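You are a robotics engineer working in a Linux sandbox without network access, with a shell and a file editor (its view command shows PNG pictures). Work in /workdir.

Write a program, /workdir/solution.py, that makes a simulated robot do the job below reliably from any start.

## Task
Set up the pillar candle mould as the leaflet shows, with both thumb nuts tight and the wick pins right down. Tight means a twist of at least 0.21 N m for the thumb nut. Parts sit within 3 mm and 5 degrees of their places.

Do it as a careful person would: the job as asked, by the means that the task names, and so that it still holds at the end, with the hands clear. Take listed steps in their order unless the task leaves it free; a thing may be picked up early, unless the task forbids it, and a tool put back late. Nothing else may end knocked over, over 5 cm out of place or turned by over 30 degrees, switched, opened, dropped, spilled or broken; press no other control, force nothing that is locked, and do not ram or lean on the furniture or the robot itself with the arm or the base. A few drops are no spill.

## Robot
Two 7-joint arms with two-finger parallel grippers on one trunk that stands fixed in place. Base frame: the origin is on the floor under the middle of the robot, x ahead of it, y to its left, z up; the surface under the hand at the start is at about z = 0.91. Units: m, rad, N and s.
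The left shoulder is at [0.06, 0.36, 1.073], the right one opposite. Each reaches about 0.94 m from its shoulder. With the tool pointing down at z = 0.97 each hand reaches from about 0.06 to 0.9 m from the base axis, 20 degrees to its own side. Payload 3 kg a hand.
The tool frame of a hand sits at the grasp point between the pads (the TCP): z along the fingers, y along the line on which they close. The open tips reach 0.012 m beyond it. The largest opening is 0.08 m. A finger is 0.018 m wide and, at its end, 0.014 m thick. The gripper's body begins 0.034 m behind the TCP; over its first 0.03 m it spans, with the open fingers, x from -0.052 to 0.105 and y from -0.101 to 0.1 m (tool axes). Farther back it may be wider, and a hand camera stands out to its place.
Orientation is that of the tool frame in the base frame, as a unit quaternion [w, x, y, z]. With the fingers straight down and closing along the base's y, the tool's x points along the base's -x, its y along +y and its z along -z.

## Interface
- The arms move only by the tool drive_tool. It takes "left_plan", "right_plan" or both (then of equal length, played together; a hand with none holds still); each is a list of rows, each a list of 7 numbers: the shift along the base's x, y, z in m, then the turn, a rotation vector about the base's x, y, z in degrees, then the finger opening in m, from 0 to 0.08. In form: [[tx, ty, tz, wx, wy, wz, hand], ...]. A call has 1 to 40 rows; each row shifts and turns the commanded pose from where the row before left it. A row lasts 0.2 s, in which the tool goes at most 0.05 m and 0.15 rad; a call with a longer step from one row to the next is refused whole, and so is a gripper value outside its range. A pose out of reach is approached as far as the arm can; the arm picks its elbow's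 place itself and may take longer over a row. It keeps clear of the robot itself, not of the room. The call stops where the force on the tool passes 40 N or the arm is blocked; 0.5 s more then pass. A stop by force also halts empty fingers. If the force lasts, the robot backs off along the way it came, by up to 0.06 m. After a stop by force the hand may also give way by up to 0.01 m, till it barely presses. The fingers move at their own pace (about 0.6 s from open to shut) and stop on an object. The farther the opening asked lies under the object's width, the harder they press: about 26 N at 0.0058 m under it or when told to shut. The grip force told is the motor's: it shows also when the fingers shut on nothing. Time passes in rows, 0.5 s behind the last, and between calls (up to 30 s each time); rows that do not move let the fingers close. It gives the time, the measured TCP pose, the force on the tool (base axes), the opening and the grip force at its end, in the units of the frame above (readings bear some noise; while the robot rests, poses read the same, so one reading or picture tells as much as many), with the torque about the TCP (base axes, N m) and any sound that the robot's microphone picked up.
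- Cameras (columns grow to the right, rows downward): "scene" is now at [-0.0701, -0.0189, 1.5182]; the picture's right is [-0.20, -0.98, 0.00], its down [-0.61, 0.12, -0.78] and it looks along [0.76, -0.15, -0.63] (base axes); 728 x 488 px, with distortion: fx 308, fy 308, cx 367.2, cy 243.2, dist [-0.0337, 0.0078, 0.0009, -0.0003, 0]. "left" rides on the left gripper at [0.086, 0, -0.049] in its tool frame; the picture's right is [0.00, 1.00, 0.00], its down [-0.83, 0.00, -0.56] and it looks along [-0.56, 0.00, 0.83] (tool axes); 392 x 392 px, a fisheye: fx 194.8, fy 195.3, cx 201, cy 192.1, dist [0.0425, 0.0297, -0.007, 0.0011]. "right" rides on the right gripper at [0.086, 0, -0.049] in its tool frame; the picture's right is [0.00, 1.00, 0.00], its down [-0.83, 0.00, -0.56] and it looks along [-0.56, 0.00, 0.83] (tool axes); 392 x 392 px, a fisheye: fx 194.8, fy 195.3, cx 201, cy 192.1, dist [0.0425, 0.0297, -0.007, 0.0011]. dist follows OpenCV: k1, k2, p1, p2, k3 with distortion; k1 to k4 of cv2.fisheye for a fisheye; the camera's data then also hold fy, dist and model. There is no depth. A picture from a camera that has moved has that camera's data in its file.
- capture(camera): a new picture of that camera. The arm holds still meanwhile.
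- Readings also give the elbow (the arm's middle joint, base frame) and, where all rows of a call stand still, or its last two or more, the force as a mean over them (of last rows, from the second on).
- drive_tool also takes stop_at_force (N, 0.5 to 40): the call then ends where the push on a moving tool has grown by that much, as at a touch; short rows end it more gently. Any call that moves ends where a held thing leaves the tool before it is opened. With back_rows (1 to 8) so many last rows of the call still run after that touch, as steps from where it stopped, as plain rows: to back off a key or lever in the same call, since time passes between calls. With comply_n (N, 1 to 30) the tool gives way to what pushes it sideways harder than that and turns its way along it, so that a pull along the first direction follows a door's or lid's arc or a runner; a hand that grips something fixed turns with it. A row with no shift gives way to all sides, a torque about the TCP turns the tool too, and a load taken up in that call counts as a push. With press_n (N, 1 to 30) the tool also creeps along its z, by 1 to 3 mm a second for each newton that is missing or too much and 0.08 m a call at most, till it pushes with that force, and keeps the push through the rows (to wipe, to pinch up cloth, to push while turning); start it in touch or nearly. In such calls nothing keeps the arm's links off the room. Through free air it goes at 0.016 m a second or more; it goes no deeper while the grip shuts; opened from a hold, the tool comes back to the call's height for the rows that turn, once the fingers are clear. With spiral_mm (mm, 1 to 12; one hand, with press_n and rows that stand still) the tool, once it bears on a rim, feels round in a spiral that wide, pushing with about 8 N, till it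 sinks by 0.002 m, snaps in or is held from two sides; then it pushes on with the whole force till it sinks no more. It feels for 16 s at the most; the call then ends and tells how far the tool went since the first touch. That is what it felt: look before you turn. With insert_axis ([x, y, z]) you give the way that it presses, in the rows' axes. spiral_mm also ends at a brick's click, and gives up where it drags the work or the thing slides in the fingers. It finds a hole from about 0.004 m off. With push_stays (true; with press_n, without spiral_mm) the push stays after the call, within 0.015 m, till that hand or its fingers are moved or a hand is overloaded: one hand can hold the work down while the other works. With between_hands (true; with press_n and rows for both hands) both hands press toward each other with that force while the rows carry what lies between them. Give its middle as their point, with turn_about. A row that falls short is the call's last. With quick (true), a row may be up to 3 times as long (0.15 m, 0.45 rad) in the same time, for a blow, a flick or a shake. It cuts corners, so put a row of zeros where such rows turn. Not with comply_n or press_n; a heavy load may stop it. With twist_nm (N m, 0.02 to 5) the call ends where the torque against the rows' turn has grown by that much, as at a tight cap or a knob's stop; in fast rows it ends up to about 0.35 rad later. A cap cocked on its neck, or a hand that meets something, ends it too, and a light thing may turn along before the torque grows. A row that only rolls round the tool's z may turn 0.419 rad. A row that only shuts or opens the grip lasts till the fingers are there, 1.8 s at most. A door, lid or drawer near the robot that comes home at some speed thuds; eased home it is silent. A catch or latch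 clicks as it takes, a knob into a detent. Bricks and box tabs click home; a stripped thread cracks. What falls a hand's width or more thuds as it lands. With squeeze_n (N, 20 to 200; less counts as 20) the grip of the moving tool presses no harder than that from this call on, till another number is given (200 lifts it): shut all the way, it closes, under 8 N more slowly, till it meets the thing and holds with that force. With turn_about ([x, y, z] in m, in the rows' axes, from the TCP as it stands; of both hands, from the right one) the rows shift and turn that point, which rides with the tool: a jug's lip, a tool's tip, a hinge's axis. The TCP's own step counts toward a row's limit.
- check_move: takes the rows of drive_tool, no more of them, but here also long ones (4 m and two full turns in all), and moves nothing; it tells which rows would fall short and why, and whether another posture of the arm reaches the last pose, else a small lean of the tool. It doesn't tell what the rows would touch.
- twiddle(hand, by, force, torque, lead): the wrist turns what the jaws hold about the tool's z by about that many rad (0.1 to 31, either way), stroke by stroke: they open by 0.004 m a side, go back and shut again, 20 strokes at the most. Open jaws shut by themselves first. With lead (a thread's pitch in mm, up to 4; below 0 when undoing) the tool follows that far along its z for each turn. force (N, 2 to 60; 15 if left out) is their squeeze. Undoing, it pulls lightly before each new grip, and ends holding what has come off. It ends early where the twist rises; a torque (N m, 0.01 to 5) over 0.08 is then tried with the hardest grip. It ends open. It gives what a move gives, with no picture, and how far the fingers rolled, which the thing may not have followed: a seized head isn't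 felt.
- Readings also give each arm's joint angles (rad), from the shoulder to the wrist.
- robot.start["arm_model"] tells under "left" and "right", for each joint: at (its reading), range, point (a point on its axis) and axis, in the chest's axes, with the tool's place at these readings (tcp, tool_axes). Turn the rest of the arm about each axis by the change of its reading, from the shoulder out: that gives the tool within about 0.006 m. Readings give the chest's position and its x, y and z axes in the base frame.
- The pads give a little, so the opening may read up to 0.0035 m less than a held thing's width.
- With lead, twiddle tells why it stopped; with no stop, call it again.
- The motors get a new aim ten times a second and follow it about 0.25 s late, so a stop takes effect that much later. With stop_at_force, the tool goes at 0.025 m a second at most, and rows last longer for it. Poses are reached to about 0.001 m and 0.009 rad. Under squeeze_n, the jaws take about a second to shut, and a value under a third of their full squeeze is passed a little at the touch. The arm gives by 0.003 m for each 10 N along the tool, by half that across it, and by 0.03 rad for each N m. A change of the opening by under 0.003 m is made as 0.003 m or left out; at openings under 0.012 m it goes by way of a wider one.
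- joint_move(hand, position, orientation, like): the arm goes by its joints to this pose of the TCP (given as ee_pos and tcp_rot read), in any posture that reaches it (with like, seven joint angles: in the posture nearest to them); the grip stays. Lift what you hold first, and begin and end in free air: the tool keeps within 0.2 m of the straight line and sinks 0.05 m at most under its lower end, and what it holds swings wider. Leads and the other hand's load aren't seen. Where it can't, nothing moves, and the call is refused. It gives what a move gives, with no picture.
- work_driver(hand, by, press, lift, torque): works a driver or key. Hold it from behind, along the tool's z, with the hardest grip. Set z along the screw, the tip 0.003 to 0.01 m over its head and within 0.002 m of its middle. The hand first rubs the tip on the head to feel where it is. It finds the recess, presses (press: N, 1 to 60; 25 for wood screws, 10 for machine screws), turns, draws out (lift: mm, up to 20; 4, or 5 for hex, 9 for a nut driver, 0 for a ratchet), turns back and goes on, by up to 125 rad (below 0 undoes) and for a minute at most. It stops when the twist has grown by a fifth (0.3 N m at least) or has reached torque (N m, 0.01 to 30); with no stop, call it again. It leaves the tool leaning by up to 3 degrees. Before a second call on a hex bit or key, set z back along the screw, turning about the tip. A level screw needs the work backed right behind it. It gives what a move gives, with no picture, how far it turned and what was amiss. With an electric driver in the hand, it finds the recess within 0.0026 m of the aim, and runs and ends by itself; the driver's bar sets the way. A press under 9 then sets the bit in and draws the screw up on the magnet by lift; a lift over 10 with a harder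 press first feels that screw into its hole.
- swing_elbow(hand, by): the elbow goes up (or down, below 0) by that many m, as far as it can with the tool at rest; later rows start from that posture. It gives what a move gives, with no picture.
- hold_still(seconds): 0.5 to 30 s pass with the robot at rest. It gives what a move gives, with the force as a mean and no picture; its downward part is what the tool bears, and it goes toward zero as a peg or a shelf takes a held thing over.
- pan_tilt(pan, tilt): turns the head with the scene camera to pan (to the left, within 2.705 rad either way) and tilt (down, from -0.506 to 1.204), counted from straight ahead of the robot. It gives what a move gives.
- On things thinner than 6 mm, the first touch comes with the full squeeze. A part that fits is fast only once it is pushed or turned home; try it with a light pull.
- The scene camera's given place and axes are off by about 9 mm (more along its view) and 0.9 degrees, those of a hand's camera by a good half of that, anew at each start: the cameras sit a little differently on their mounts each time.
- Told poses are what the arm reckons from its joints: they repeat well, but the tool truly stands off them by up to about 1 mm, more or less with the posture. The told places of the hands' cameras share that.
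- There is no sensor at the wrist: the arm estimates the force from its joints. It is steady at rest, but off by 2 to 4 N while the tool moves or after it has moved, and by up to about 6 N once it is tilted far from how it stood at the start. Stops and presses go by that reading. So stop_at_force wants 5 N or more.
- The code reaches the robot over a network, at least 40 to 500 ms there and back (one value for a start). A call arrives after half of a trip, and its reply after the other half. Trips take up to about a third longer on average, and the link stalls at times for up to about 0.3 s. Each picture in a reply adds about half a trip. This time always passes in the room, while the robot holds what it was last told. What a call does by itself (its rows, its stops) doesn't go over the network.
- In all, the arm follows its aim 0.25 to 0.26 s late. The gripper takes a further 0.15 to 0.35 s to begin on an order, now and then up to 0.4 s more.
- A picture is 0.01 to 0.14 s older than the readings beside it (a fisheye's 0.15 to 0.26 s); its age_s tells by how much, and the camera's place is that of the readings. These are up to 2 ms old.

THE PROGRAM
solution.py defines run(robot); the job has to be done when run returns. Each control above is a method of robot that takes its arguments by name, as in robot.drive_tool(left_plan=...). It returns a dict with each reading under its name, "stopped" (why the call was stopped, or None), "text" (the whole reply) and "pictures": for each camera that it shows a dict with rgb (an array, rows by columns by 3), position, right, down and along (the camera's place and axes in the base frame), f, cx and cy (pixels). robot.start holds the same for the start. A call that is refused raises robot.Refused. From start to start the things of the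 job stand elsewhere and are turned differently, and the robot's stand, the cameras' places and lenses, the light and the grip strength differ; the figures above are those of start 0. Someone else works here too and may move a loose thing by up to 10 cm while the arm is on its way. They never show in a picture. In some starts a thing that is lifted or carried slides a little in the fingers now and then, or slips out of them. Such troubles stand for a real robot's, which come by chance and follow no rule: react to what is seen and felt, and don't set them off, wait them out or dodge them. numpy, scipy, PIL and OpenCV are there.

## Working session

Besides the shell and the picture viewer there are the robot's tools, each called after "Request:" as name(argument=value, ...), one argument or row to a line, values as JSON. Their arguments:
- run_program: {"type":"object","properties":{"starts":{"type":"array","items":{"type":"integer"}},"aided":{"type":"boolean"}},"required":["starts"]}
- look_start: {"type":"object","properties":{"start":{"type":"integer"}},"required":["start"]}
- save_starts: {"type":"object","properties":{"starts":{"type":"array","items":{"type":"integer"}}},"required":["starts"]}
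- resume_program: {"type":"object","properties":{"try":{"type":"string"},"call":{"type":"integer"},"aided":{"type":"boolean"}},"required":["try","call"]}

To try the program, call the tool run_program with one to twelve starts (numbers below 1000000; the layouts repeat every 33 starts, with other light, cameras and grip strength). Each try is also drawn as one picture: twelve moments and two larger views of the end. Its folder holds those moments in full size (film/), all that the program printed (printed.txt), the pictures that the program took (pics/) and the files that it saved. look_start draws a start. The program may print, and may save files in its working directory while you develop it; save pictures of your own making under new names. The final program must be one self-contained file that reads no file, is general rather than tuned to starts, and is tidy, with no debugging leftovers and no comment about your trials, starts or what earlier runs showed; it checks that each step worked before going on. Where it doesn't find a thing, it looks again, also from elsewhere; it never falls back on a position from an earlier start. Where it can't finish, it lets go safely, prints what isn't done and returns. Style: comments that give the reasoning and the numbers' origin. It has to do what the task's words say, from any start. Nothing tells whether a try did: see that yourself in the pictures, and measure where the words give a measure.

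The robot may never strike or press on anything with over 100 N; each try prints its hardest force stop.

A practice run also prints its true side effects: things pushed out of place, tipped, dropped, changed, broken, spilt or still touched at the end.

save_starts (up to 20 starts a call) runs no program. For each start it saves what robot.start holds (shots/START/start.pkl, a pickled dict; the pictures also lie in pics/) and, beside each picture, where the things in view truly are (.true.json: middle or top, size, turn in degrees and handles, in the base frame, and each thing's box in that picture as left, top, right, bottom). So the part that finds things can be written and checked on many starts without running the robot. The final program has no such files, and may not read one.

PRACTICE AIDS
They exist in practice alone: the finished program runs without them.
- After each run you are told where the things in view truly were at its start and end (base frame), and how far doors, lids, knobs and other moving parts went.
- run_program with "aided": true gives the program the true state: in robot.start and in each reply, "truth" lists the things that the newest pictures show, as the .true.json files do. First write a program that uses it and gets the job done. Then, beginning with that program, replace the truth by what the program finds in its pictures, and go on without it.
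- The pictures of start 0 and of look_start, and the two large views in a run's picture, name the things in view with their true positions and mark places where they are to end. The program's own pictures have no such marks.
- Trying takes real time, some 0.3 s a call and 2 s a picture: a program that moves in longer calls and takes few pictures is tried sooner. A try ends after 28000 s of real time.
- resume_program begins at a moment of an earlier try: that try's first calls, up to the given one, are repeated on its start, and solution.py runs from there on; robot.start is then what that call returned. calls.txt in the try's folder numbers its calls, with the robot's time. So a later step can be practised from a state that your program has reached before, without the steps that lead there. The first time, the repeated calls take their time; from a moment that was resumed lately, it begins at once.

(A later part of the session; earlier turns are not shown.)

```bash
cd /workdir && ls && ls dev src && wc -l src/*.py dev/*.py && cat src/10_shapes.py
```

```text
dev
pics
runs
shots
solution.py
src
start0
view
dev:
P0.pkl
P0cam.pkl
P0tcp.pkl
aid.py
ba1.py
ba2.py
base0.py
base1.py
base2.py
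cam.py
chk1.py
col.py
core.py
ex1.py
ex10.py
ex11.py
ex2.py
ex3.py
ex4.py
ex5.py
ex6.py
ex7.py
ex8.py
ex9.py
mont.py
rect.py
summ.py
sv1.py
t1.py
t2.py

src:
10_shapes.py
20_vision.py
  206 src/10_shapes.py
  288 src/20_vision.py
   60 dev/aid.py
   18 dev/ba1.py
  109 dev/ba2.py
   30 dev/base0.py
   25 dev/base1.py
   39 dev/base2.py
   52 dev/cam.py
   18 dev/chk1.py
   32 dev/col.py
   73 dev/core.py
   13 dev/ex1.py
   37 dev/ex10.py
   19 dev/ex11.py
   21 dev/ex2.py
   22 dev/ex3.py
   24 dev/ex4.py
   19 dev/ex5.py
   16 dev/ex6.py
   11 dev/ex7.py
   14 dev/ex8.py
   23 dev/ex9.py
   12 dev/mont.py
   33 dev/rect.py
   11 dev/summ.py
   19 dev/sv1.py
   24 dev/t1.py
    8 dev/t2.py
 1276 total
"""Set up the pillar candle mould: cones, tubes, clamp bar, thumb nuts, wick pins.

Every part is found in the pictures of the hand cameras: first roughly by its colour, then
closely by fitting its outline.  The right hand assembles; the left one only brings near what
the right one cannot reach.  Lengths are in metres and angles in degrees.
"""
import cv2
import numpy as np
from scipy.spatial.transform import Rotation

# ---------------------------------------------------------------------------------------------
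# The parts.  Sizes are those of the mould kit, measured on it; heights count from a part's foot.
# ---------------------------------------------------------------------------------------------
TABLE = 0.910                      # the worktop's height, from the robot's description
SIZES = ("narrow", "medium", "wide")
CONE_COLOUR = dict(zip(SIZES, ("red", "yellow", "blue")))       # as the leaflet pairs them
CONE_RADIUS = dict(zip(SIZES, (0.0220, 0.0255, 0.0290)))
TUBE_RADIUS = dict(zip(SIZES, (0.0210, 0.0245, 0.0280)))
POCKET_RADIUS = dict(zip(SIZES, (0.0231, 0.0267, 0.0303)))      # at the rim of the chamfer
POCKET_AT = dict(zip(SIZES, (-0.064, 0.0, 0.064)))              # along the plate, from its middle
STUD_AT = (-0.106, 0.106)
PLATE_HEIGHT, STUD_HEIGHT = 0.018, 0.136
FLANGE_HEIGHT, CONE_HEIGHT, TUBE_HEIGHT = 0.014, 0.024, 0.080
BAR_HEIGHT, NUT_HEIGHT, NUT_RADIUS = 0.012, 0.015, 0.0147
PIN_SHAFT, PIN_LENGTH, PIN_HEAD_RADIUS = 0.101, 0.121, 0.00675
PIN_FOOT_IN_HOLDER = 0.006
# Where each part's foot ends up, above the plate's foot: the parts stack on one another.
CONE_SEAT = PLATE_HEIGHT - 0.006                                # the pockets are 6 mm deep
TUBE_SEAT = CONE_SEAT + FLANGE_HEIGHT
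BAR_SEAT = TUBE_SEAT + TUBE_HEIGHT
NUT_SEAT = BAR_SEAT + BAR_HEIGHT
PIN_SEAT = NUT_SEAT - PIN_SHAFT                                 # the head rests on the bar

X, Y, Z = np.eye(3)


def turn(axis, degrees):
    return Rotation.from_rotvec(np.radians(degrees) * np.asarray(axis, float)).as_matrix()


def wrap(degrees):
    return (degrees + 180) % 360 - 180


def heading(vector):
    return np.degrees(np.arctan2(vector[1], vector[0]))


def angle_between(a, b):
    return np.degrees(np.arctan2(np.linalg.norm(np.cross(a, b)), np.dot(a, b)))


def unit(v):
    return v / (np.linalg.norm(v, axis=-1, keepdims=True) + 1e-12)


def ramp(value, zero, one):
    return np.clip((value - zero) / (one - zero), 0, 1)


class Solid:
    """An upright cylinder (no width given) or box in its part's own frame."""

    def __init__(self, half_length, bottom, top, half_width=None, x=0.0):
        self.round = half_width is None
        self.centre = np.array([x, 0, (bottom + top) / 2])
        self.half = np.array([half_length, half_width or half_length, (top - bottom) / 2])

    def entry(self, eye, points, grow):
        """For rays from eye through points: how far along each enters (1 = at its point), or inf."""
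        o, d, half = eye - self.centre, points - eye + 1e-12, self.half + grow
        a, b = (-half - o) / d, (half - o) / d
        near, far = np.minimum(a, b).max(1), np.maximum(a, b).min(1)
        if self.round:
            dd, od = (d[:, :2] ** 2).sum(1), d[:, :2] @ o[:2]
            room = od ** 2 - dd * (o[:2] @ o[:2] - half[0] ** 2)
            root = np.sqrt(np.maximum(room, 0))
            near = np.maximum(near, (-od - root) / dd)
            far = np.where(room > 0, np.minimum(far, (-od + root) / dd), -np.inf)
        return np.where((near < far) & (far > 0), near, np.inf)

    def edges(self, eye, spacing):
        """Points and tangents on all the curves that may bound the solid as seen from eye."""
        c, h = self.centre, self.half
        if not self.round:
            return [segment(c + h * (s * u + t * v - w), c + h * (s * u + t * v + w), spacing)
                    for u, v, w in ((X, Y, Z), (Y, Z, X), (Z, X, Y)) for s in (-1, 1) for t in (-1, 1)]
        curves = [circle(c + s * h[2] * Z, h[0], spacing) for s in (-1, 1)]
        away = np.linalg.norm((eye - c)[:2])
        if away > h[0]:
            for side in (-1, 1):
                rim = c + turn(Z, heading(eye - c) + side * np.degrees(np.arccos(h[0] / away))) @ X * h[0]
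                curves.append(segment(rim - h[2] * Z, rim + h[2] * Z, spacing))
        return curves


def segment(a, b, spacing):
    count = int(np.clip(np.linalg.norm(b - a) / spacing, 1, 50))
    return a + (b - a) * (np.arange(count)[:, None] + 0.5) / count, np.tile(unit(b - a), (count, 1))


def circle(centre, radius, spacing):
    count = int(np.clip(2 * np.pi * radius / spacing, 12, 60))
    t = np.arange(count) * 2 * np.pi / count
    out = np.stack([np.cos(t), np.sin(t), 0 * t], 1)
    return centre + radius * out, np.cross(Z, out)


def solids_of(kind, size):
    if kind == "cone":
        r = CONE_RADIUS[size]
        return [Solid(r, 0.0008, FLANGE_HEIGHT), Solid(r - 0.0042, FLANGE_HEIGHT - 0.001, 0.021),
                Solid(r - 0.0055, 0.020, CONE_HEIGHT)]
    if kind == "tube":
        return [Solid(TUBE_RADIUS[size], 0, TUBE_HEIGHT)]
    return {"plate": [Solid(0.125, 0, PLATE_HEIGHT, 0.042)] + [Solid(0.004, 0, STUD_HEIGHT, x=x) for x in STUD_AT],
            "bar": [Solid(0.120, 0, BAR_HEIGHT, 0.010)],
            "nut": [Solid(NUT_RADIUS, 0.004, NUT_HEIGHT), Solid(0.008, 0, 0.005)],
            "pin": [Solid(PIN_HEAD_RADIUS, PIN_SHAFT, PIN_LENGTH), Solid(0.00185, 0, PIN_SHAFT + 0.001)],
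            "holder": [Solid(0.070, 0, 0.045, 0.025)]}[kind]


class Thing:
    """A part: p is the middle of its foot, R its axes (x along it, z up when it stands)."""

    def __init__(self, kind, size=None, p=(0, 0, TABLE), R=np.eye(3)):
        self.kind, self.size = kind, size
        self.colour = CONE_COLOUR[size] if kind == "cone" else kind
        self.name = f"{size} {kind}" if size else kind
        self.p, self.R = np.array(p, float), np.array(R)
        self.solids = solids_of(kind, size)
        self.support = 0.0         # the share of its outline that the last fit found in the pictures

    def moved(self, p, R=None):
        return Thing(self.kind, self.size, p, self.R if R is None else R)

    def world(self, local):
        return self.p + np.asarray(local) @ self.R.T

    def local(self, world):
        return (world - self.p) @ self.R

    @property
    def middle(self):
        """The middle of the main solid, which is the one that the fingers take."""
        return self.world(self.solids[0].centre)

    def entry(self, eye, points, grow=-0.00015):
        eye, points = self.local(eye), self.local(points)
        return np.min([solid.entry(eye, points, grow) for solid in self.solids], 0)

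    def outline(self, eye, spacing):
        """Points on the edges that show from eye, and the outward normals of their sight planes."""
        eye, found = self.local(eye), []
        for solid in self.solids[:1] if self.kind in ("plate", "pin") else self.solids:
            points, tangents = (np.vstack(part) for part in zip(*solid.edges(eye, spacing)))
            keep = np.all([np.isinf(other.entry(eye, points, -0.00015)) for other in self.solids], 0)
            if self.kind == "plate":               # its foot blends into its shadow
                keep &= points[:, 2] > PLATE_HEIGHT - 1e-6
            found.append((points[keep], tangents[keep], points[keep] - solid.centre))
        if self.kind == "plate":
            for size in SIZES:
                centre = np.array([POCKET_AT[size], 0, PLATE_HEIGHT])
                points, tangents = circle(centre, POCKET_RADIUS[size], spacing)
                found.append((points, tangents, points - centre))
        points, tangents, outward = (np.vstack(part) for part in zip(*found))
        normals = unit(np.cross(tangents, points - eye))
        normals *= np.sign((normals * outward).sum(1))[:, None]
        return self.world(points), tangents @ self.R.T, normals @ self.R.T

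    def cloud(self):
        """Balls (x, y, z, radius) that cover the part's skin, for clearance tests."""
        balls = []
        for solid in self.solids:
            c, h = solid.centre, solid.half
            if solid.round and h[0] < 0.005:
                points, radius = np.linspace(c - h[2] * Z, c + (h[2] - 0.002) * Z, int(h[2] / 0.003) + 2), h[0]
            elif solid.round:
                levels = np.linspace(-h[2], h[2], int(h[2] / 0.008) + 2)
                points, radius = np.vstack([circle(c + z * Z, h[0], 0.009)[0] for z in levels]), 0.0
            else:
                ticks = [np.linspace(-k, k, int(k / 0.006) + 2) for k in h]
                grid = np.stack(np.meshgrid(*ticks), -1).reshape(-1, 3)
                points, radius = c + grid[(abs(grid) > h - 1e-9).any(1)], 0.0
            balls.append(np.column_stack([self.world(points), np.full(len(points), radius)]))
        return np.vstack(balls)


# ---------------------------------------------------------------------------------------------
# The hand, in its tool frame (from the robot's description; boxes as x0, x1, y0, y1, z0, z1).
# ---------------------------------------------------------------------------------------------
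HAND_BODY = [(-0.024, 0.024, -0.102, 0.102, -0.060, -0.034),    # the body, slimmer at its foot
             (-0.032, 0.032, -0.104, 0.104, -0.105, -0.060),
             (-0.053, 0.000, -0.018, 0.018, -0.080, -0.034),    # the block on its back
             (0.066, 0.106, -0.020, 0.020, -0.075, -0.034),     # the camera ...
             (0.020, 0.080, -0.008, 0.008, -0.100, -0.050),     # ... and its stalk
             (-0.044, 0.044, -0.044, 0.044, -0.280, -0.105)]    # the wrist


def finger_boxes(opening):
    """A finger is 18 mm wide and 15 mm thick at its end, and spreads out towards the body."""
    gap = opening / 2
    return [(-wide, wide, *sorted((side * gap, side * (gap + thick))), back, front)
            for side in (-1, 1) for wide, thick, back, front in ((0.009, 0.015, -0.008, 0.012), (0.011, 0.027, -0.034, -0.008))]
```

```bash
cd /workdir && cat src/20_vision.py
```

```text
# ---------------------------------------------------------------------------------------------
# Seeing
# ---------------------------------------------------------------------------------------------
CAMERA_PLACE = np.array([0.086, 0, -0.049])                    # in the tool frame, as described
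CAMERA_AXES = np.array([[0, 1, 0], [-0.8272, 0, -0.5619], [-0.5619, 0, 0.8272]]).T
WORKTOP = (0.40, 1.06, -0.72, 0.30)                            # x and y range that the arms can work in
CELL = 0.002                                                   # of the maps on which parts are sought

# The mix of red, green and blue that drops most from a part to the bare worktop beside it.
EDGE_MIX = {"red": (1, -0.5, -0.5), "yellow": (0.6, 0.4, -1), "nut": (0.6, 0.4, -1), "blue": (-0.6, -0.4, 1),
            "bar": (-0.8, 1, -0.2), "tube": (-1, 0, 1), "holder": (1, -0.2, -0.8), "pin": (-0.2, -0.2, -0.2)}


class View:
    """A hand camera's picture with its pose.  mount (shift, turn) corrects the camera's seat."""

    def __init__(self, picture, tcp, opening, mount):
        self.focal = np.array([picture["f"], picture["fy"]])
        self.centre = np.array([picture["cx"], picture["cy"]])
        self.dist, self.mount = np.array(picture["dist"]), mount
        u, _, vt = np.linalg.svd(np.array([picture["right"], picture["down"], picture["along"]]).T)
        self.told_axes = u @ vt                    # told with one decimal more than the tool's turn
        self.tcp, self.tool = np.array(tcp), self.told_axes @ CAMERA_AXES.T
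        self.clear = self.mask(picture["rgb"].shape[:2], opening)
        rgb = picture["rgb"].astype(np.float32) + 4          # the offset calms the hue of dark pixels
        self.rgb = cv2.GaussianBlur(rgb / self.white(rgb), (0, 0), 0.6)
        self.maps = {}

    @property
    def eye(self):
        return self.tcp + self.tool @ CAMERA_PLACE + self.told_axes @ self.mount[:3]

    @property
    def axes(self):
        return self.told_axes @ Rotation.from_rotvec(self.mount[3:]).as_matrix()

    def project(self, points):
        """OpenCV's fisheye model."""
        q = (np.asarray(points) - self.eye) @ self.axes
        off = np.hypot(q[..., 0], q[..., 1]) + 1e-12
        angle = np.arctan2(off, q[..., 2])
        bent = angle * np.polyval([*self.dist[::-1], 1], np.minimum(angle, 1.5) ** 2)
        return (q[..., :2] * (bent / off)[..., None] * self.focal + self.centre).astype(np.float32)

    def mask(self, shape, opening):
        """1 where the picture shows the room: inside the lens's circle and off the hand itself."""
        clear = np.zeros(shape, np.uint8)
        cv2.circle(clear, tuple(int(c) for c in self.centre), int(1.08 * self.focal[0]), 1, -1)
        strips = [(-0.024, 0.024, y, y + 0.02, -0.06, -0.034) for y in np.arange(-0.11, 0.1, 0.02)]
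        for box in strips + finger_boxes(opening):
            corners = np.stack(np.meshgrid(box[0:2], box[2:4], box[4:6]), -1).reshape(-1, 3)
            hull = cv2.convexHull(self.project(self.tcp + corners @ self.tool.T).round().astype(np.int32))
            cv2.fillConvexPoly(clear, hull, 0)
            if box in strips:
                left, top, width, height = cv2.boundingRect(hull)
                clear[max(top + height // 2, 0):, max(left, 0):max(left + width, 0)] = 0
        return cv2.erode(clear, np.ones((7, 7), np.uint8), borderValue=0).astype(np.float32)

    def white(self, rgb):
        """The worktop's colour, which fills most of what lies below the hand."""
        grid = np.stack(np.meshgrid(np.arange(0.52, 0.84, 0.008), np.arange(-0.54, 0.15, 0.008), TABLE), -1)[:, :, 0]
        pixels = self.project(grid)
        weight = sample(self.clear, pixels) / np.linalg.norm(grid - self.eye, axis=-1) ** 2
        colours, weight = sample(rgb, pixels)[weight > 0], weight[weight > 0]
        if len(colours) < 50:
            return np.percentile(rgb[self.clear > 0], 60, axis=0).astype(np.float32)
        pale = colours.min(1) > 0.7 * colours.max(1)
        order = np.argsort(colours.sum(1))
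        rank = np.cumsum((weight * (pale + 1e-3))[order])
        return np.median(colours[order][(rank > 0.4 * rank[-1]) & (rank < 0.8 * rank[-1]) & (pale[order] | (pale.sum() < 20))], 0)

    def likeness(self, colour):
        """For each pixel, 0 to 1: how well its hue, taken against the worktop's, suits a kind of part."""
        if colour not in self.maps:
            log = np.log(cv2.GaussianBlur(self.rgb, (0, 0), 0.7))
            red, blue, light = log[..., 0] - log[..., 1], log[..., 2] - log[..., 1], log.mean(2)
            warm = ramp(red, -0.02, 0.06) * ramp(red, 0.55, 0.4)
            self.maps = {
                "red": ramp(red, 0.45, 0.7),
                "yellow": warm * ramp(blue, -0.55, -0.85),
                "blue": ramp(blue, 0.33, 0.48),
                "nut": warm * ramp(blue, -0.22, -0.5),
                "holder": ramp(red, 0.1, 0.17) * ramp(red, 0.45, 0.35) * ramp(blue, -0.18, -0.28) * ramp(blue, -0.65, -0.5),
                "bar": ramp(red, -0.2, -0.35) * ramp(blue, -0.03, -0.13),
                "tube": ramp(blue - red, 0.06, 0.3) * ramp(blue, 0.45, 0.3) * ramp(blue, -0.05, 0.03),
                "pin": ramp(light, -0.6, -0.95) * ramp(abs(red) + abs(blue), 0.45, 0.25)}
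        return self.maps[colour]


def sample(image, pixels, how=cv2.INTER_LINEAR):
    """The image's values at an (n, m, 2) array of pixel places; 0 outside."""
    return cv2.remap(image, pixels.astype(np.float32), None, how)


def match_edges(view, things, scene, reach):
    """Seek the things' outlines in a picture, up to reach pixels to either side of where they should be.

    Gives for each outline point in sight: whose it is, the point, the pixels that it moves per
    metre, how many pixels away the edge lies, and whether there is an edge at all.
    """
    eye, parts = view.eye, []
    for index, thing in enumerate(things):
        away = np.linalg.norm(thing.middle - eye)
        if away < 0.55:                            # beyond that a pixel spans 3 mm
            points, tangents, normals = thing.outline(eye, 3 * away / view.focal[0])
            parts.append((np.full(len(points), index), points, tangents, normals))
    if not parts:
        return None
    owner, points, tangents, normals = (np.concatenate(part) for part in zip(*parts))
    pixels = view.project(points)
    seen = sample(view.clear, pixels[None])[0] > 0.99
    for other in scene:
        foreign = seen & (owner != (things.index(other) if other in things else -1))
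        if foreign.any():
            seen[foreign] = other.entry(eye, points[foreign], -0.0005) > 0.999
    if not seen.any():
        return None
    owner, points, tangents, normals, pixels = (a[seen] for a in (owner, points, tangents, normals, pixels))
    along = unit(view.project(points + 0.0005 * tangents) - pixels)
    across = (view.project(points + 0.0005 * normals) - pixels) / 0.0005
    across -= along * (across * along).sum(1, keepdims=True)
    scale = np.linalg.norm(across, axis=1)
    steps = np.arange(-reach - 1.5, reach + 1.6, 0.5)
    line = pixels[:, None] + steps[None, :, None] * unit(across)[:, None]
    profile = sum(sample(view.rgb, line + k * along[:, None], cv2.INTER_CUBIC) for k in (-1, 0, 1)) / 3
    drop, steps = profile[:, :-4] - profile[:, 4:], steps[2:-2]
    strength = np.linalg.norm(drop, axis=2) / 2    # bare metal may be lighter or darker than the worktop
    for index, thing in enumerate(things):
        if thing.colour in EDGE_MIX:
            strength[owner == index] = drop[owner == index] @ np.array(EDGE_MIX[thing.colour], np.float32)
    strength *= sample(view.clear, line[:, 2:-2]) > 0.99
    best = (strength * np.exp(-0.5 * (steps / (1.3 * reach)) ** 2)).argmax(1)
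    found = (best > 0) & (best < len(steps) - 1)
    rows, best = np.arange(len(best)), np.clip(best, 1, len(steps) - 2)
    before, peak, after = (strength[rows, best + k] for k in (-1, 0, 1))
    offset = steps[best] + np.clip(0.25 * (before - after) / (before - 2 * peak + after - 1e-9), -0.5, 0.5)
    found &= peak > np.array([0.025 if thing.kind in ("tube", "plate") else 0.05 for thing in things])[owner]
    return owner, points, normals * scale[:, None], offset, found


SLIDE = np.eye(6)[[0, 1]]                          # motions (shift, turn) of a round part on the worktop
SLIDE_AND_TURN = np.eye(6)[[0, 1, 5]]              # and of a long one
STILL = np.zeros((0, 6))


def fit(views, groups, scene, reaches=(6, 4, 2.5, 2), mounts=()):
    """Move groups of things, and the cameras' seats, until the outlines lie on the pictures' edges.

    groups holds (things, motions): the things of a group move as one, by the given motions about
    the first one's middle.  Robust least squares, with the search narrowing from round to round.
    """
    things = [thing for members, _ in groups for thing in members]
    group_of = np.array([g for g, (members, _) in enumerate(groups) for _ in members])
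    first = np.cumsum([0] + [len(motions) for _, motions in groups] + [6] * len(mounts))
    # A pixel of doubt per edge point weighs against 2 cm or 0.2 rad of doubt about a motion.
    damping = np.concatenate([abs(motions) @ np.repeat([50.0, 5.0], 3) for _, motions in groups]
                             + [np.repeat([100.0, 50.0], 3)] * len(mounts)) ** 2
    for reach in reaches:
        jacobians, offsets, seen, hits = [], [], np.zeros(len(things)), np.zeros(len(things))
        for view in views:
            match = match_edges(view, things, scene, reach)
            if match is None:
                continue
            owner, points, gain, offset, found = match
            seen += np.bincount(owner, minlength=len(things))
            hits += np.bincount(owner[found & (abs(offset) < 1.2)], minlength=len(things))
            jacobian = np.zeros((len(owner), first[-1]))
            for g, (members, motions) in enumerate(groups):
                own = group_of[owner] == g
                lever = np.cross(points[own] - members[0].middle, gain[own])
                jacobian[own, first[g]:first[g + 1]] = np.hstack([gain[own], lever]) @ motions.T
            for m, mount in enumerate(mounts, len(groups)):
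                if mount is view.mount:
                    lever = np.cross(points - view.eye, gain)
                    jacobian[:, first[m]:first[m + 1]] = -np.hstack([gain @ view.told_axes, lever @ view.told_axes])
            jacobians.append(jacobian[found])
            offsets.append(offset[found])
        for thing, hit, count in zip(things, hits, seen):
            thing.support = hit / max(count, 15)   # a few points prove nothing
        if not jacobians or not first[-1]:
            return
        jacobian, offset, step = np.vstack(jacobians), np.concatenate(offsets), np.zeros(first[-1])
        for width in np.array([1, 0.5, 0.25, 0.25, 0.25]) * reach:
            weighted = jacobian.T / (1 + ((offset - jacobian @ step) / width) ** 2)
            step = np.linalg.solve(weighted @ jacobian + np.diag(damping), weighted @ offset)
        for g, (members, motions) in enumerate(groups):
            motion, pivot = step[first[g]:first[g + 1]] @ motions, members[0].middle
            rotation = Rotation.from_rotvec(motion[3:]).as_matrix()
            for thing in members:
                thing.p, thing.R = pivot + rotation @ (thing.p - pivot) + motion[:3], rotation @ thing.R
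        for m, mount in enumerate(mounts, len(groups)):
            mount += step[first[m]:first[m + 1]]


class Map:
    """A grid over part of the worktop, on which pictures are laid out as seen at some height."""

    def __init__(self, bounds=WORKTOP):
        self.xy = np.stack(np.meshgrid(np.arange(*bounds[:2], CELL), np.arange(*bounds[2:], CELL)), -1)

    def lay(self, view, image, height):
        """The image on the level at height, and how much each cell counts: near and unhidden ones most."""
        points = np.dstack([self.xy, np.full(self.xy.shape[:2], TABLE + height)])
        pixels = view.project(points)
        weight = sample(view.clear, pixels) * np.minimum(0.3 / np.linalg.norm(points - view.eye, axis=2), 1) ** 3
        return sample(image, pixels), weight.astype(np.float32)

    def colour(self, views, colour, height):
        """The views' mean likeness.  Only what truly is at that height adds up; drawings do not."""
        layers = [self.lay(view, view.likeness(colour), height) for view in views]
        return sum(value * weight for value, weight in layers) / (sum(weight for _, weight in layers) + 0.03)

    def grain(self, views, height):
        """The views' mean edge direction, as cosine and sine of twice its angle, so that light-to-dark
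        and dark-to-light agree."""
        total, weights = 0, 0.03
        for view in views:
            grey, weight = self.lay(view, np.log(view.rgb.mean(2)), height)
            dx, dy = (cv2.Sobel(cv2.GaussianBlur(grey, (0, 0), 0.7), cv2.CV_32F, k, 1 - k, scale=1 / 8) for k in (1, 0))
            weight = cv2.erode(weight, np.ones((5, 5), np.uint8))
            total = total + np.dstack([dx * dx - dy * dy, 2 * dx * dy]) * (weight / (dx * dx + dy * dy + 0.02 ** 2))[..., None]
            weights = weights + weight
        return cv2.GaussianBlur(total / weights[..., None], (0, 0), 0.8)

    def distance(self, thing):
        """Of each cell from a thing's main solid, level with that solid's middle."""
        points = np.dstack([self.xy, np.full(self.xy.shape[:2], thing.middle[2])])
        solid = thing.solids[0]
        q = abs(thing.local(points) - solid.centre)
        if solid.round:
            q[..., 0], q[..., 1] = np.hypot(q[..., 0], q[..., 1]), 0
        return np.linalg.norm(np.maximum(q - solid.half, 0), axis=2)

    def peak(self, score):
        index = np.unravel_index(score.argmax(), score.shape)
        return float(score[index]), np.append(self.xy[index], TABLE)


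def stencil(thing, margin):
    """Plus over a thing's footprint, minus over a band round it: a blob of just that size scores 1."""
    solid = thing.solids[0]
    span = np.ceil((np.linalg.norm(solid.half) + 2 * margin) / CELL) * CELL
    distance = Map((-span, span + CELL / 2, -span, span + CELL / 2)).distance(
        thing.moved(thing.p - thing.middle * [1, 1, 0]))
    inside, band = distance == 0, (distance > margin) & (distance < 2 * margin)
    return (inside / inside.sum() - band / band.sum()).astype(np.float32)


def plate_stencil(yaw):
    """The directions of the plate's top edges and pocket rims, in the form that Map.grain gives."""
    span = int(0.135 / CELL)
    corners = [np.array([0.125 * a, 0.042 * b, 0]) for a, b in ((-1, -1), (1, -1), (1, 1), (-1, 1))]
    curves = [segment(corners[k - 1], corners[k], CELL) for k in range(4)]
    curves += [circle(POCKET_AT[size] * X, POCKET_RADIUS[size] - 0.001, CELL) for size in SIZES]
    points, tangents = (np.vstack(part) @ turn(Z, yaw).T for part in zip(*curves))
    kernel = np.zeros((2 * span + 1, 2 * span + 1, 2), np.float32)
    cells, (tx, ty) = np.round(points / CELL).astype(int) + span, tangents.T[:2]
    np.add.at(kernel, (cells[:, 1], cells[:, 0]), np.stack([ty * ty - tx * tx, -2 * tx * ty], 1) / len(points))
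    return kernel


def correlate(image, kernel):
    return cv2.filter2D(image, -1, kernel, borderType=cv2.BORDER_CONSTANT)


def seek(views, thing, grid, known, count=1):
    """The count likeliest places of a standing thing on the grid, off the known things: (score, thing)."""
    if thing.kind == "plate":
        grain = grid.grain(views, PLATE_HEIGHT)
        options = [(turn(Z, yaw), sum(correlate(grain[..., k], plate_stencil(yaw)[..., k]) for k in (0, 1)))
                   for yaw in range(0, 360, 3)]
    else:
        height = thing.middle[2] - TABLE
        levels = (0.012, 0.04, 0.068) if thing.kind == "tube" else (height,)
        likeness = np.mean([grid.colour(views, thing.colour, level) for level in levels], 0).astype(np.float32)
        turns = [thing.R] if thing.solids[0].round else [turn(Z, yaw) for yaw in range(0, 180, 3)]
        options = [(R, correlate(likeness, stencil(thing.moved(thing.p, R), 0.008))) for R in turns]
    scores, results = np.array([score for _, score in options]), []
    least = thing.solids[0].half[:2].min()
    free = np.all([grid.distance(other) > 0.6 * least for other in known] + [np.ones(scores.shape[1:], bool)], 0)
    for _ in range(count):
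        best = (scores * free).reshape(len(options), -1).max(1).argmax()
        score, place = grid.peak(scores[best] * free)
        results.append((score, thing.moved([*place[:2], thing.p[2]], options[best][0])))
        free &= grid.distance(results[-1][1]) > least
    return results
```

```bash
cd /workdir && cat dev/t1.py dev/t2.py dev/core.py dev/aid.py dev/sv1.py
```

```text
import sys,pickle,time,glob
exec(open('src/10_shapes.py').read()+open('src/20_vision.py').read())
np.set_printoptions(precision=4,suppress=True,linewidth=200)
sys.path.insert(0,'dev')
from mont import mont
def loadrun(r):
    L=pickle.load(open(r+'/log.pkl','rb')); M={'left':np.zeros(6),'right':np.zeros(6)}; Vs=[]; T={}
    for tag,h,c,o in L:
        if h=='scene': continue
        v=View(c['pictures'][h],o[h+'_ee_pos'],o[h+'_width'],M[h]); v.tag=tag; v.h=h; v.raw=c['pictures'][h]['rgb']; v.truth=c.get('truth',[]); Vs.append(v)
        for t in v.truth: T[(t['name'],tuple(t['centre']))]=t
    return Vs,M,list(T.values())
def err(th,T):
    key={'cone':th.colour,'tube':'tube','pin':'wick'}.get(th.kind,th.kind)
    c=[t for t in T if key in t['name']]; t=min(c,key=lambda t:np.linalg.norm(t['centre'][:2]-th.p[:2]))
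    e=(th.p[:2]-t['centre'][:2])*1000
    return t,e,(wrap(2*(heading(th.R[:,0])-t['yaw']))/2 if not th.solids[0].round else 0)
def draw(v,things,scene,reach=2,S=3):
    im=cv2.resize((v.raw*(0.6+0.4*v.clear[...,None])).astype(np.uint8),None,fx=S,fy=S,interpolation=cv2.INTER_CUBIC)
    m=match_edges(v,things,scene,reach)
    if m:
        for q,o,f in zip(v.project(m[1]),m[3],m[4]):
            cv2.circle(im,tuple(((q+0.5)*S-0.5).round().astype(int)),1,(0,255,0) if f and abs(o)<1.2 else (255,0,255),-1)
    return im
exec(open('dev/t1.py').read())
for r in sorted(glob.glob('runs/020_*')):
    Vs,M,T=loadrun(r); S=[v for v in Vs if v.tag!='plate']; g=Map(); t0=time.time(); print(r)
    known=[]
    for th,n in [(Thing('cone',s),1) for s in SIZES]+[(Thing('bar'),1),(Thing('holder'),1),(Thing('plate'),1),(Thing('nut'),2),(Thing('tube','medium'),3),(Thing('pin',p=(0,0,0.916)),3)]:
        res=seek(S,th,g,known if th.kind!='pin' else [],n+1)
        known+=[x for _,x in res[:n]]
        print(f'  {th.name:12s}',' | '.join(f'{s:.2f} {np.linalg.norm(err(x,T)[1]):.0f}mm {err(x,T)[2]:.0f}' for s,x in res),f'{time.time()-t0:.1f}s')
import numpy as np, pickle
from scipy.spatial.transform import Rotation as Rot
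TABLE=0.91
DOWN=np.diag([-1.,1.,-1.])
SHOULDER={'left':np.array([0.06,0.36,1.073]),'right':np.array([0.06,-0.36,1.073])}
def orient(a): return Rot.from_euler('ZYX',list(a)+[0]*(3-len(a)),degrees=True).as_matrix()@DOWN
def q2R(q): return Rot.from_quat([q[1],q[2],q[3],q[0]]).as_matrix()
def wrap(a): return (a+180)%360-180
def bearing(h,p): d=np.asarray(p)[:2]-SHOULDER[h][:2]; return np.degrees(np.arctan2(d[1],d[0]))
def midyaw(h,p): return bearing(h,p)+(45 if h=='right' else -45)
def unwrap(h,p,yaw): m=midyaw(h,p); return m+wrap(yaw-m)
def wrist(h,p,R):
    z=R[:,2]; q=p-0.207*z; u=q-SHOULDER[h]; u[2]=0; u/=np.linalg.norm(u)
    n=np.array([-u[1],u[0],0]); u=np.cross(z,n); u/=np.linalg.norm(u)
    return q-0.088*u,n
def reach(h,p,R): return 0.712-np.linalg.norm(wrist(h,np.asarray(p,float),R)[0]-SHOULDER[h])
def hand_boxes(w):
    g=w/2
    B=[(-.024,.024,-.102,.102,-.06,-.034),(-.032,.032,-.104,.104,-.105,-.06),(-.053,0,-.018,.018,-.08,-.034),
       (.066,.106,-.02,.02,-.075,-.034),(.02,.08,-.008,.008,-.10,-.05),(-.044,.044,-.044,.044,-.28,-.105)]
    for s in(1,-1):
        B+=[(-.009,.009,*sorted((s*g,s*(g+.015))),-.008,.012),(-.011,.011,*sorted((s*g,s*(g+.027))),-.034,-.008)]
    B=np.array(B); return (B[:,::2]+B[:,1::2])/2,(B[:,1::2]-B[:,::2])/2
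def clearance(p,R,w,pts):
    pts=pts[np.linalg.norm(pts[:,:2]-p[:2],axis=1)<0.3]
    c,hs=hand_boxes(w)
    low=(p[2]+c@R[2]-hs@abs(R[2]))[:6].min()-TABLE
    if not len(pts): return low
    q=abs(((pts[:,:3]-p)@R)[:,None]-c)-hs
    d=np.linalg.norm(np.maximum(q,0),axis=2)+np.minimum(q.max(2),0)
    return min(low,(d.min(1)-pts[:,3]).min())
def post(xy,r,top,step=0.008):
    z=np.arange(top,TABLE,-step)
    if r<0.008: return np.array([[*xy,k,r] for k in z])
    t=np.arange(16)*np.pi/8
    return np.array([[xy[0]+r*np.cos(a),xy[1]+r*np.sin(a),k,0.001] for k in z[::2] for a in t])
def slab(xy,yaw,l,w,top):
    c,s=np.cos(np.radians(yaw)),np.sin(np.radians(yaw))
    return np.array([[xy[0]+a*c-b*s,xy[1]+a*s+b*c,top,0.001] for a in np.linspace(-l/2,l/2,int(l/0.01)+1) for b in np.linspace(-w/2,w/2,int(w/0.02)+2)])
class Arm:
    def __init__(s,robot,h):
        s.robot=robot; s.h=h; s.read(robot.start if h+'_ee_pos' in robot.start else robot.hold_still(seconds=0.5)); s.sync(); s.w=min(0.08,max(0,s.width)); s.log=[]
    def read(s,o):
        h=s.h; s.o=o; s.at=np.array(o[h+'_ee_pos']); s.rot=q2R(o[h+'_tcp_rot']); s.width=o[h+'_width']; s.force=np.array(o[h+'_force'])
    def sync(s):
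        s.p=s.at.copy(); s.a=Rot.from_matrix(s.rot@DOWN).as_euler('ZYX',degrees=True); s.a[0]=unwrap(s.h,s.p,s.a[0])
    def go(s,p=None,a=None,w=None,step=0.04,hold=0,**kw):
        p=s.p if p is None else np.array(p,float); w=s.w if w is None else w
        a=s.a if a is None else np.array(list(a)+[0]*(3-len(a)),float); a=np.array([unwrap(s.h,p,a[0]),a[1],a[2]])
        n=max(1,int(np.ceil(max(np.linalg.norm(p-s.p)/step,np.linalg.norm(a-s.a)/7.5))))
        Rs=[orient(s.a+(a-s.a)*i/n) for i in range(n+1)]
        rows=[[*((p-s.p)/n),*np.degrees(Rot.from_matrix(Rs[i+1]@Rs[i].T).as_rotvec()),w] for i in range(n)]+[[0,0,0,0,0,0,w]]*hold
        rows=[[float(x) for x in r] for r in rows]; s.w=w
        for i in range(0,len(rows),40):
            o=s.robot.drive_tool(**{s.h+'_plan':rows[i:i+40]},**kw); s.read(o)
            if o['stopped'] or 'out of reach' in o['text']:
                s.sync(); return False
        s.p=p; s.a=a; return True
    def fine(s,p,a=None,**kw):
        p=np.array(p,float); ok=s.go(p,a,hold=2,**kw)
        for _ in range(2):
            e=p-s.at
            if not ok or np.linalg.norm(e)<0.0005: break
            ok=s.go(s.p+0.7*e,hold=2)
        return ok
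    def snap(s,tag='',cam=None):
        s.go(hold=1); c=s.robot.capture(camera=cam or s.h); s.log.append((tag,cam or s.h,c,s.o)); pickle.dump(s.log,open('log.pkl','wb')); return c
    def show(s,tag):
        o=s.o; h=s.h
        print(tag,o[h+'_ee_pos'],'F',o[h+'_force'],'T',o[h+'_wrist_torque'],'w',o[h+'_width'],o[h+'_grasp_force'],'t',o['t'],extra(o))
def extra(o): return [l for l in o['text'].split('\n') if not l.startswith(('left_','right_','t:','chest','head','right joints','left joints','stops so far'))]
def must(ok,A,tag):
    if not ok: A.show('FAIL '+tag); raise SystemExit
class W:
    def __init__(s,robot):
        s.robot=robot; s.T={}; s.update(robot.start)
    def update(s,o):
        for t in o.get('truth',[]):
            k=t['name']
            if not any(n in k for n in('cone','tube','plate','bar','nut','pin')): continue
            if k in('wick pin','thumb nut'):
                same=[n for n in s.T if n.startswith(k)]
                d=[np.linalg.norm(np.subtract(s.T[n]['centre'],t['centre'])) for n in same]
                full=len(same)>=(3 if 'pin' in k else 2)
                k=same[int(np.argmin(d))] if d and (min(d)<0.02 or full) else k+str(len(same))
            s.T[k]=t
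    def get(s,name): return [t for k,t in s.T.items() if name in k][0]
    def pts(s,skip=''):
        out=[]
        for k,t in s.T.items():
            if skip and skip in k: continue
            c=t['centre']; z=t['size']; top=t['foot_top_z'][1]
            if 'plate' in k:
                a=np.array([np.cos(np.radians(t['yaw'])),np.sin(np.radians(t['yaw']))])
                out+=[slab(c,t['yaw'],0.25,0.084,0.928),post(c[:2]+0.106*a,0.004,1.044),post(c[:2]-0.106*a,0.004,1.044)]
            elif 'bar' in k or 'holder' in k: out.append(slab(c,t['yaw'],z[0],z[1],top))
            elif 'leaflet' not in k: out.append(post(c[:2],z[0]/2,top))
        out.append(np.array([[0.85+(z-0.91)*0.5,y,z,0.005] for y in np.arange(-0.42,0.01,0.02) for z in np.arange(0.92,1.18,0.02)]))
        return np.vstack(out)
def best_yaw(h,p,lean,w,pts,yaws=None,up=1.12,pref=None):
    best=None; m=midyaw(h,p); p=np.array(p,float)
    for y in (np.arange(m-150,m+151,5) if yaws is None else yaws):
        if abs(wrap(y-m))>152: continue
        R=orient([y,lean])
        if min(reach(h,p,R),reach(h,[*p[:2],up],R))<0: continue
        c=clearance(p,R,w,pts); sc=min(c,0.02)-1e-5*abs(unwrap(h,p,y)-(m if pref is None else pref))
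        if best is None or sc>best[0]: best=(sc,y,c)
    return best
def tr(c,name):
    for t in c.get('truth',[]):
        if name in t['name']: print('   TRUTH',t['name'],t['centre'],t['yaw'],t['tilt'],t['foot_top_z'])
def press(A,dz,n,fmax,tag=''):
    f0=None; out=[]
    for i in range(n):
        A.go(A.p+[0,0,dz],hold=2); f0=A.force[2] if f0 is None else f0
        out.append(f"{A.at[2]:.4f}:{A.force[2]:.1f}"+(str(extra(A.o)) if extra(A.o) else ''))
        if abs(A.force[2]-f0)>fmax: break
    print(tag,' '.join(out))
def pick(A,Wd,name,z,lean,w=0.08,up=1.14,sq=20,yaws=None,off=(0,0)):
    for _ in range(3):
        xy=np.array(Wd.get(name)['centre'][:2])+off
        ys=yaws(Wd.get(name)) if yaws else None
        sc,yaw,c=best_yaw(A.h,[*xy,z],lean,w,Wd.pts(name),ys,up)
        must(A.go([*xy,up],[yaw,lean],w),A,'above'); Wd.update(A.snap('pre'))
        if np.linalg.norm(Wd.get(name)['centre'][:2]+np.array(off)-xy)>0.002: print('MOVED',name); continue
        must(A.go([*xy,z+0.03],step=0.02),A,'down'); must(A.fine([*xy,z],step=0.015),A,'down'); Wd.update(A.snap('pre'))
        if np.linalg.norm(Wd.get(name)['centre'][:2]+np.array(off)-xy)>0.002: print('MOVED late',name); A.go([*xy,up]); continue
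        break
    A.go(w=0.0,hold=6,squeeze_n=sq); A.show(f'grip {name} yaw {yaw:.0f} clear {c:.3f}'); A.snap('held')
    must(A.go([*xy,up],step=0.03),A,'up'); tr(A.snap('held'),name.rstrip('012'))
def frame(Wd):
    t=Wd.get('plate'); a=np.radians(t['yaw']); PC=np.array([*t['centre'][:2],0]); AX=np.array([np.cos(a),np.sin(a),0])
    return (lambda s,z: PC+s*AX+[0,0,z]),t['yaw']
LOG=[]
def shot(A,tag):
    c=A.robot.capture(camera=A.h); LOG.append((tag,A.h,c,A.o))
def run(robot):
    A=Arm(robot,'right'); L=Arm(robot,'left'); Wd=W(robot)
    for h in('left','right'): LOG.append(('start',h,robot.start,{k:v for k,v in robot.start.items() if k!='pictures'}))
    for p,a in (((0.58,0.10,1.18),(-110,10)),((0.70,0.10,1.17),(-195,30))):
        if not L.go(p,a,hold=2): L.show('L')
        shot(L,'survey')
    if not L.go([0.36,0.42,1.24],[-90,0]): L.show('park')
    for p,a in (((0.60,-0.42,1.18),(0,0)),((0.63,-0.2,1.18),(5,0)),((0.58,0.0,1.18),(20,0)),((0.62,0.0,1.17),(120,15)),((0.68,0.0,1.17),(205,30)),((0.74,-0.2,1.17),(190,30)),((0.72,-0.42,1.17),(175,30))):
        if not A.go(p,a,hold=2): A.show('R')
        shot(A,'survey')
    P,py=frame(Wd); c=P(0,1.085); b=bearing('right',c)
    for dy,lean in ((180,25),(100,10),(20,-10),(-60,15)):
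        R=orient([b+dy,lean]); x=R[:,0]*[1,1,0]
        if not A.go(c-0.02*x,[b+dy,lean],hold=2): A.show('P')
        shot(A,'plate')
    pickle.dump(LOG,open('log.pkl','wb'))
```

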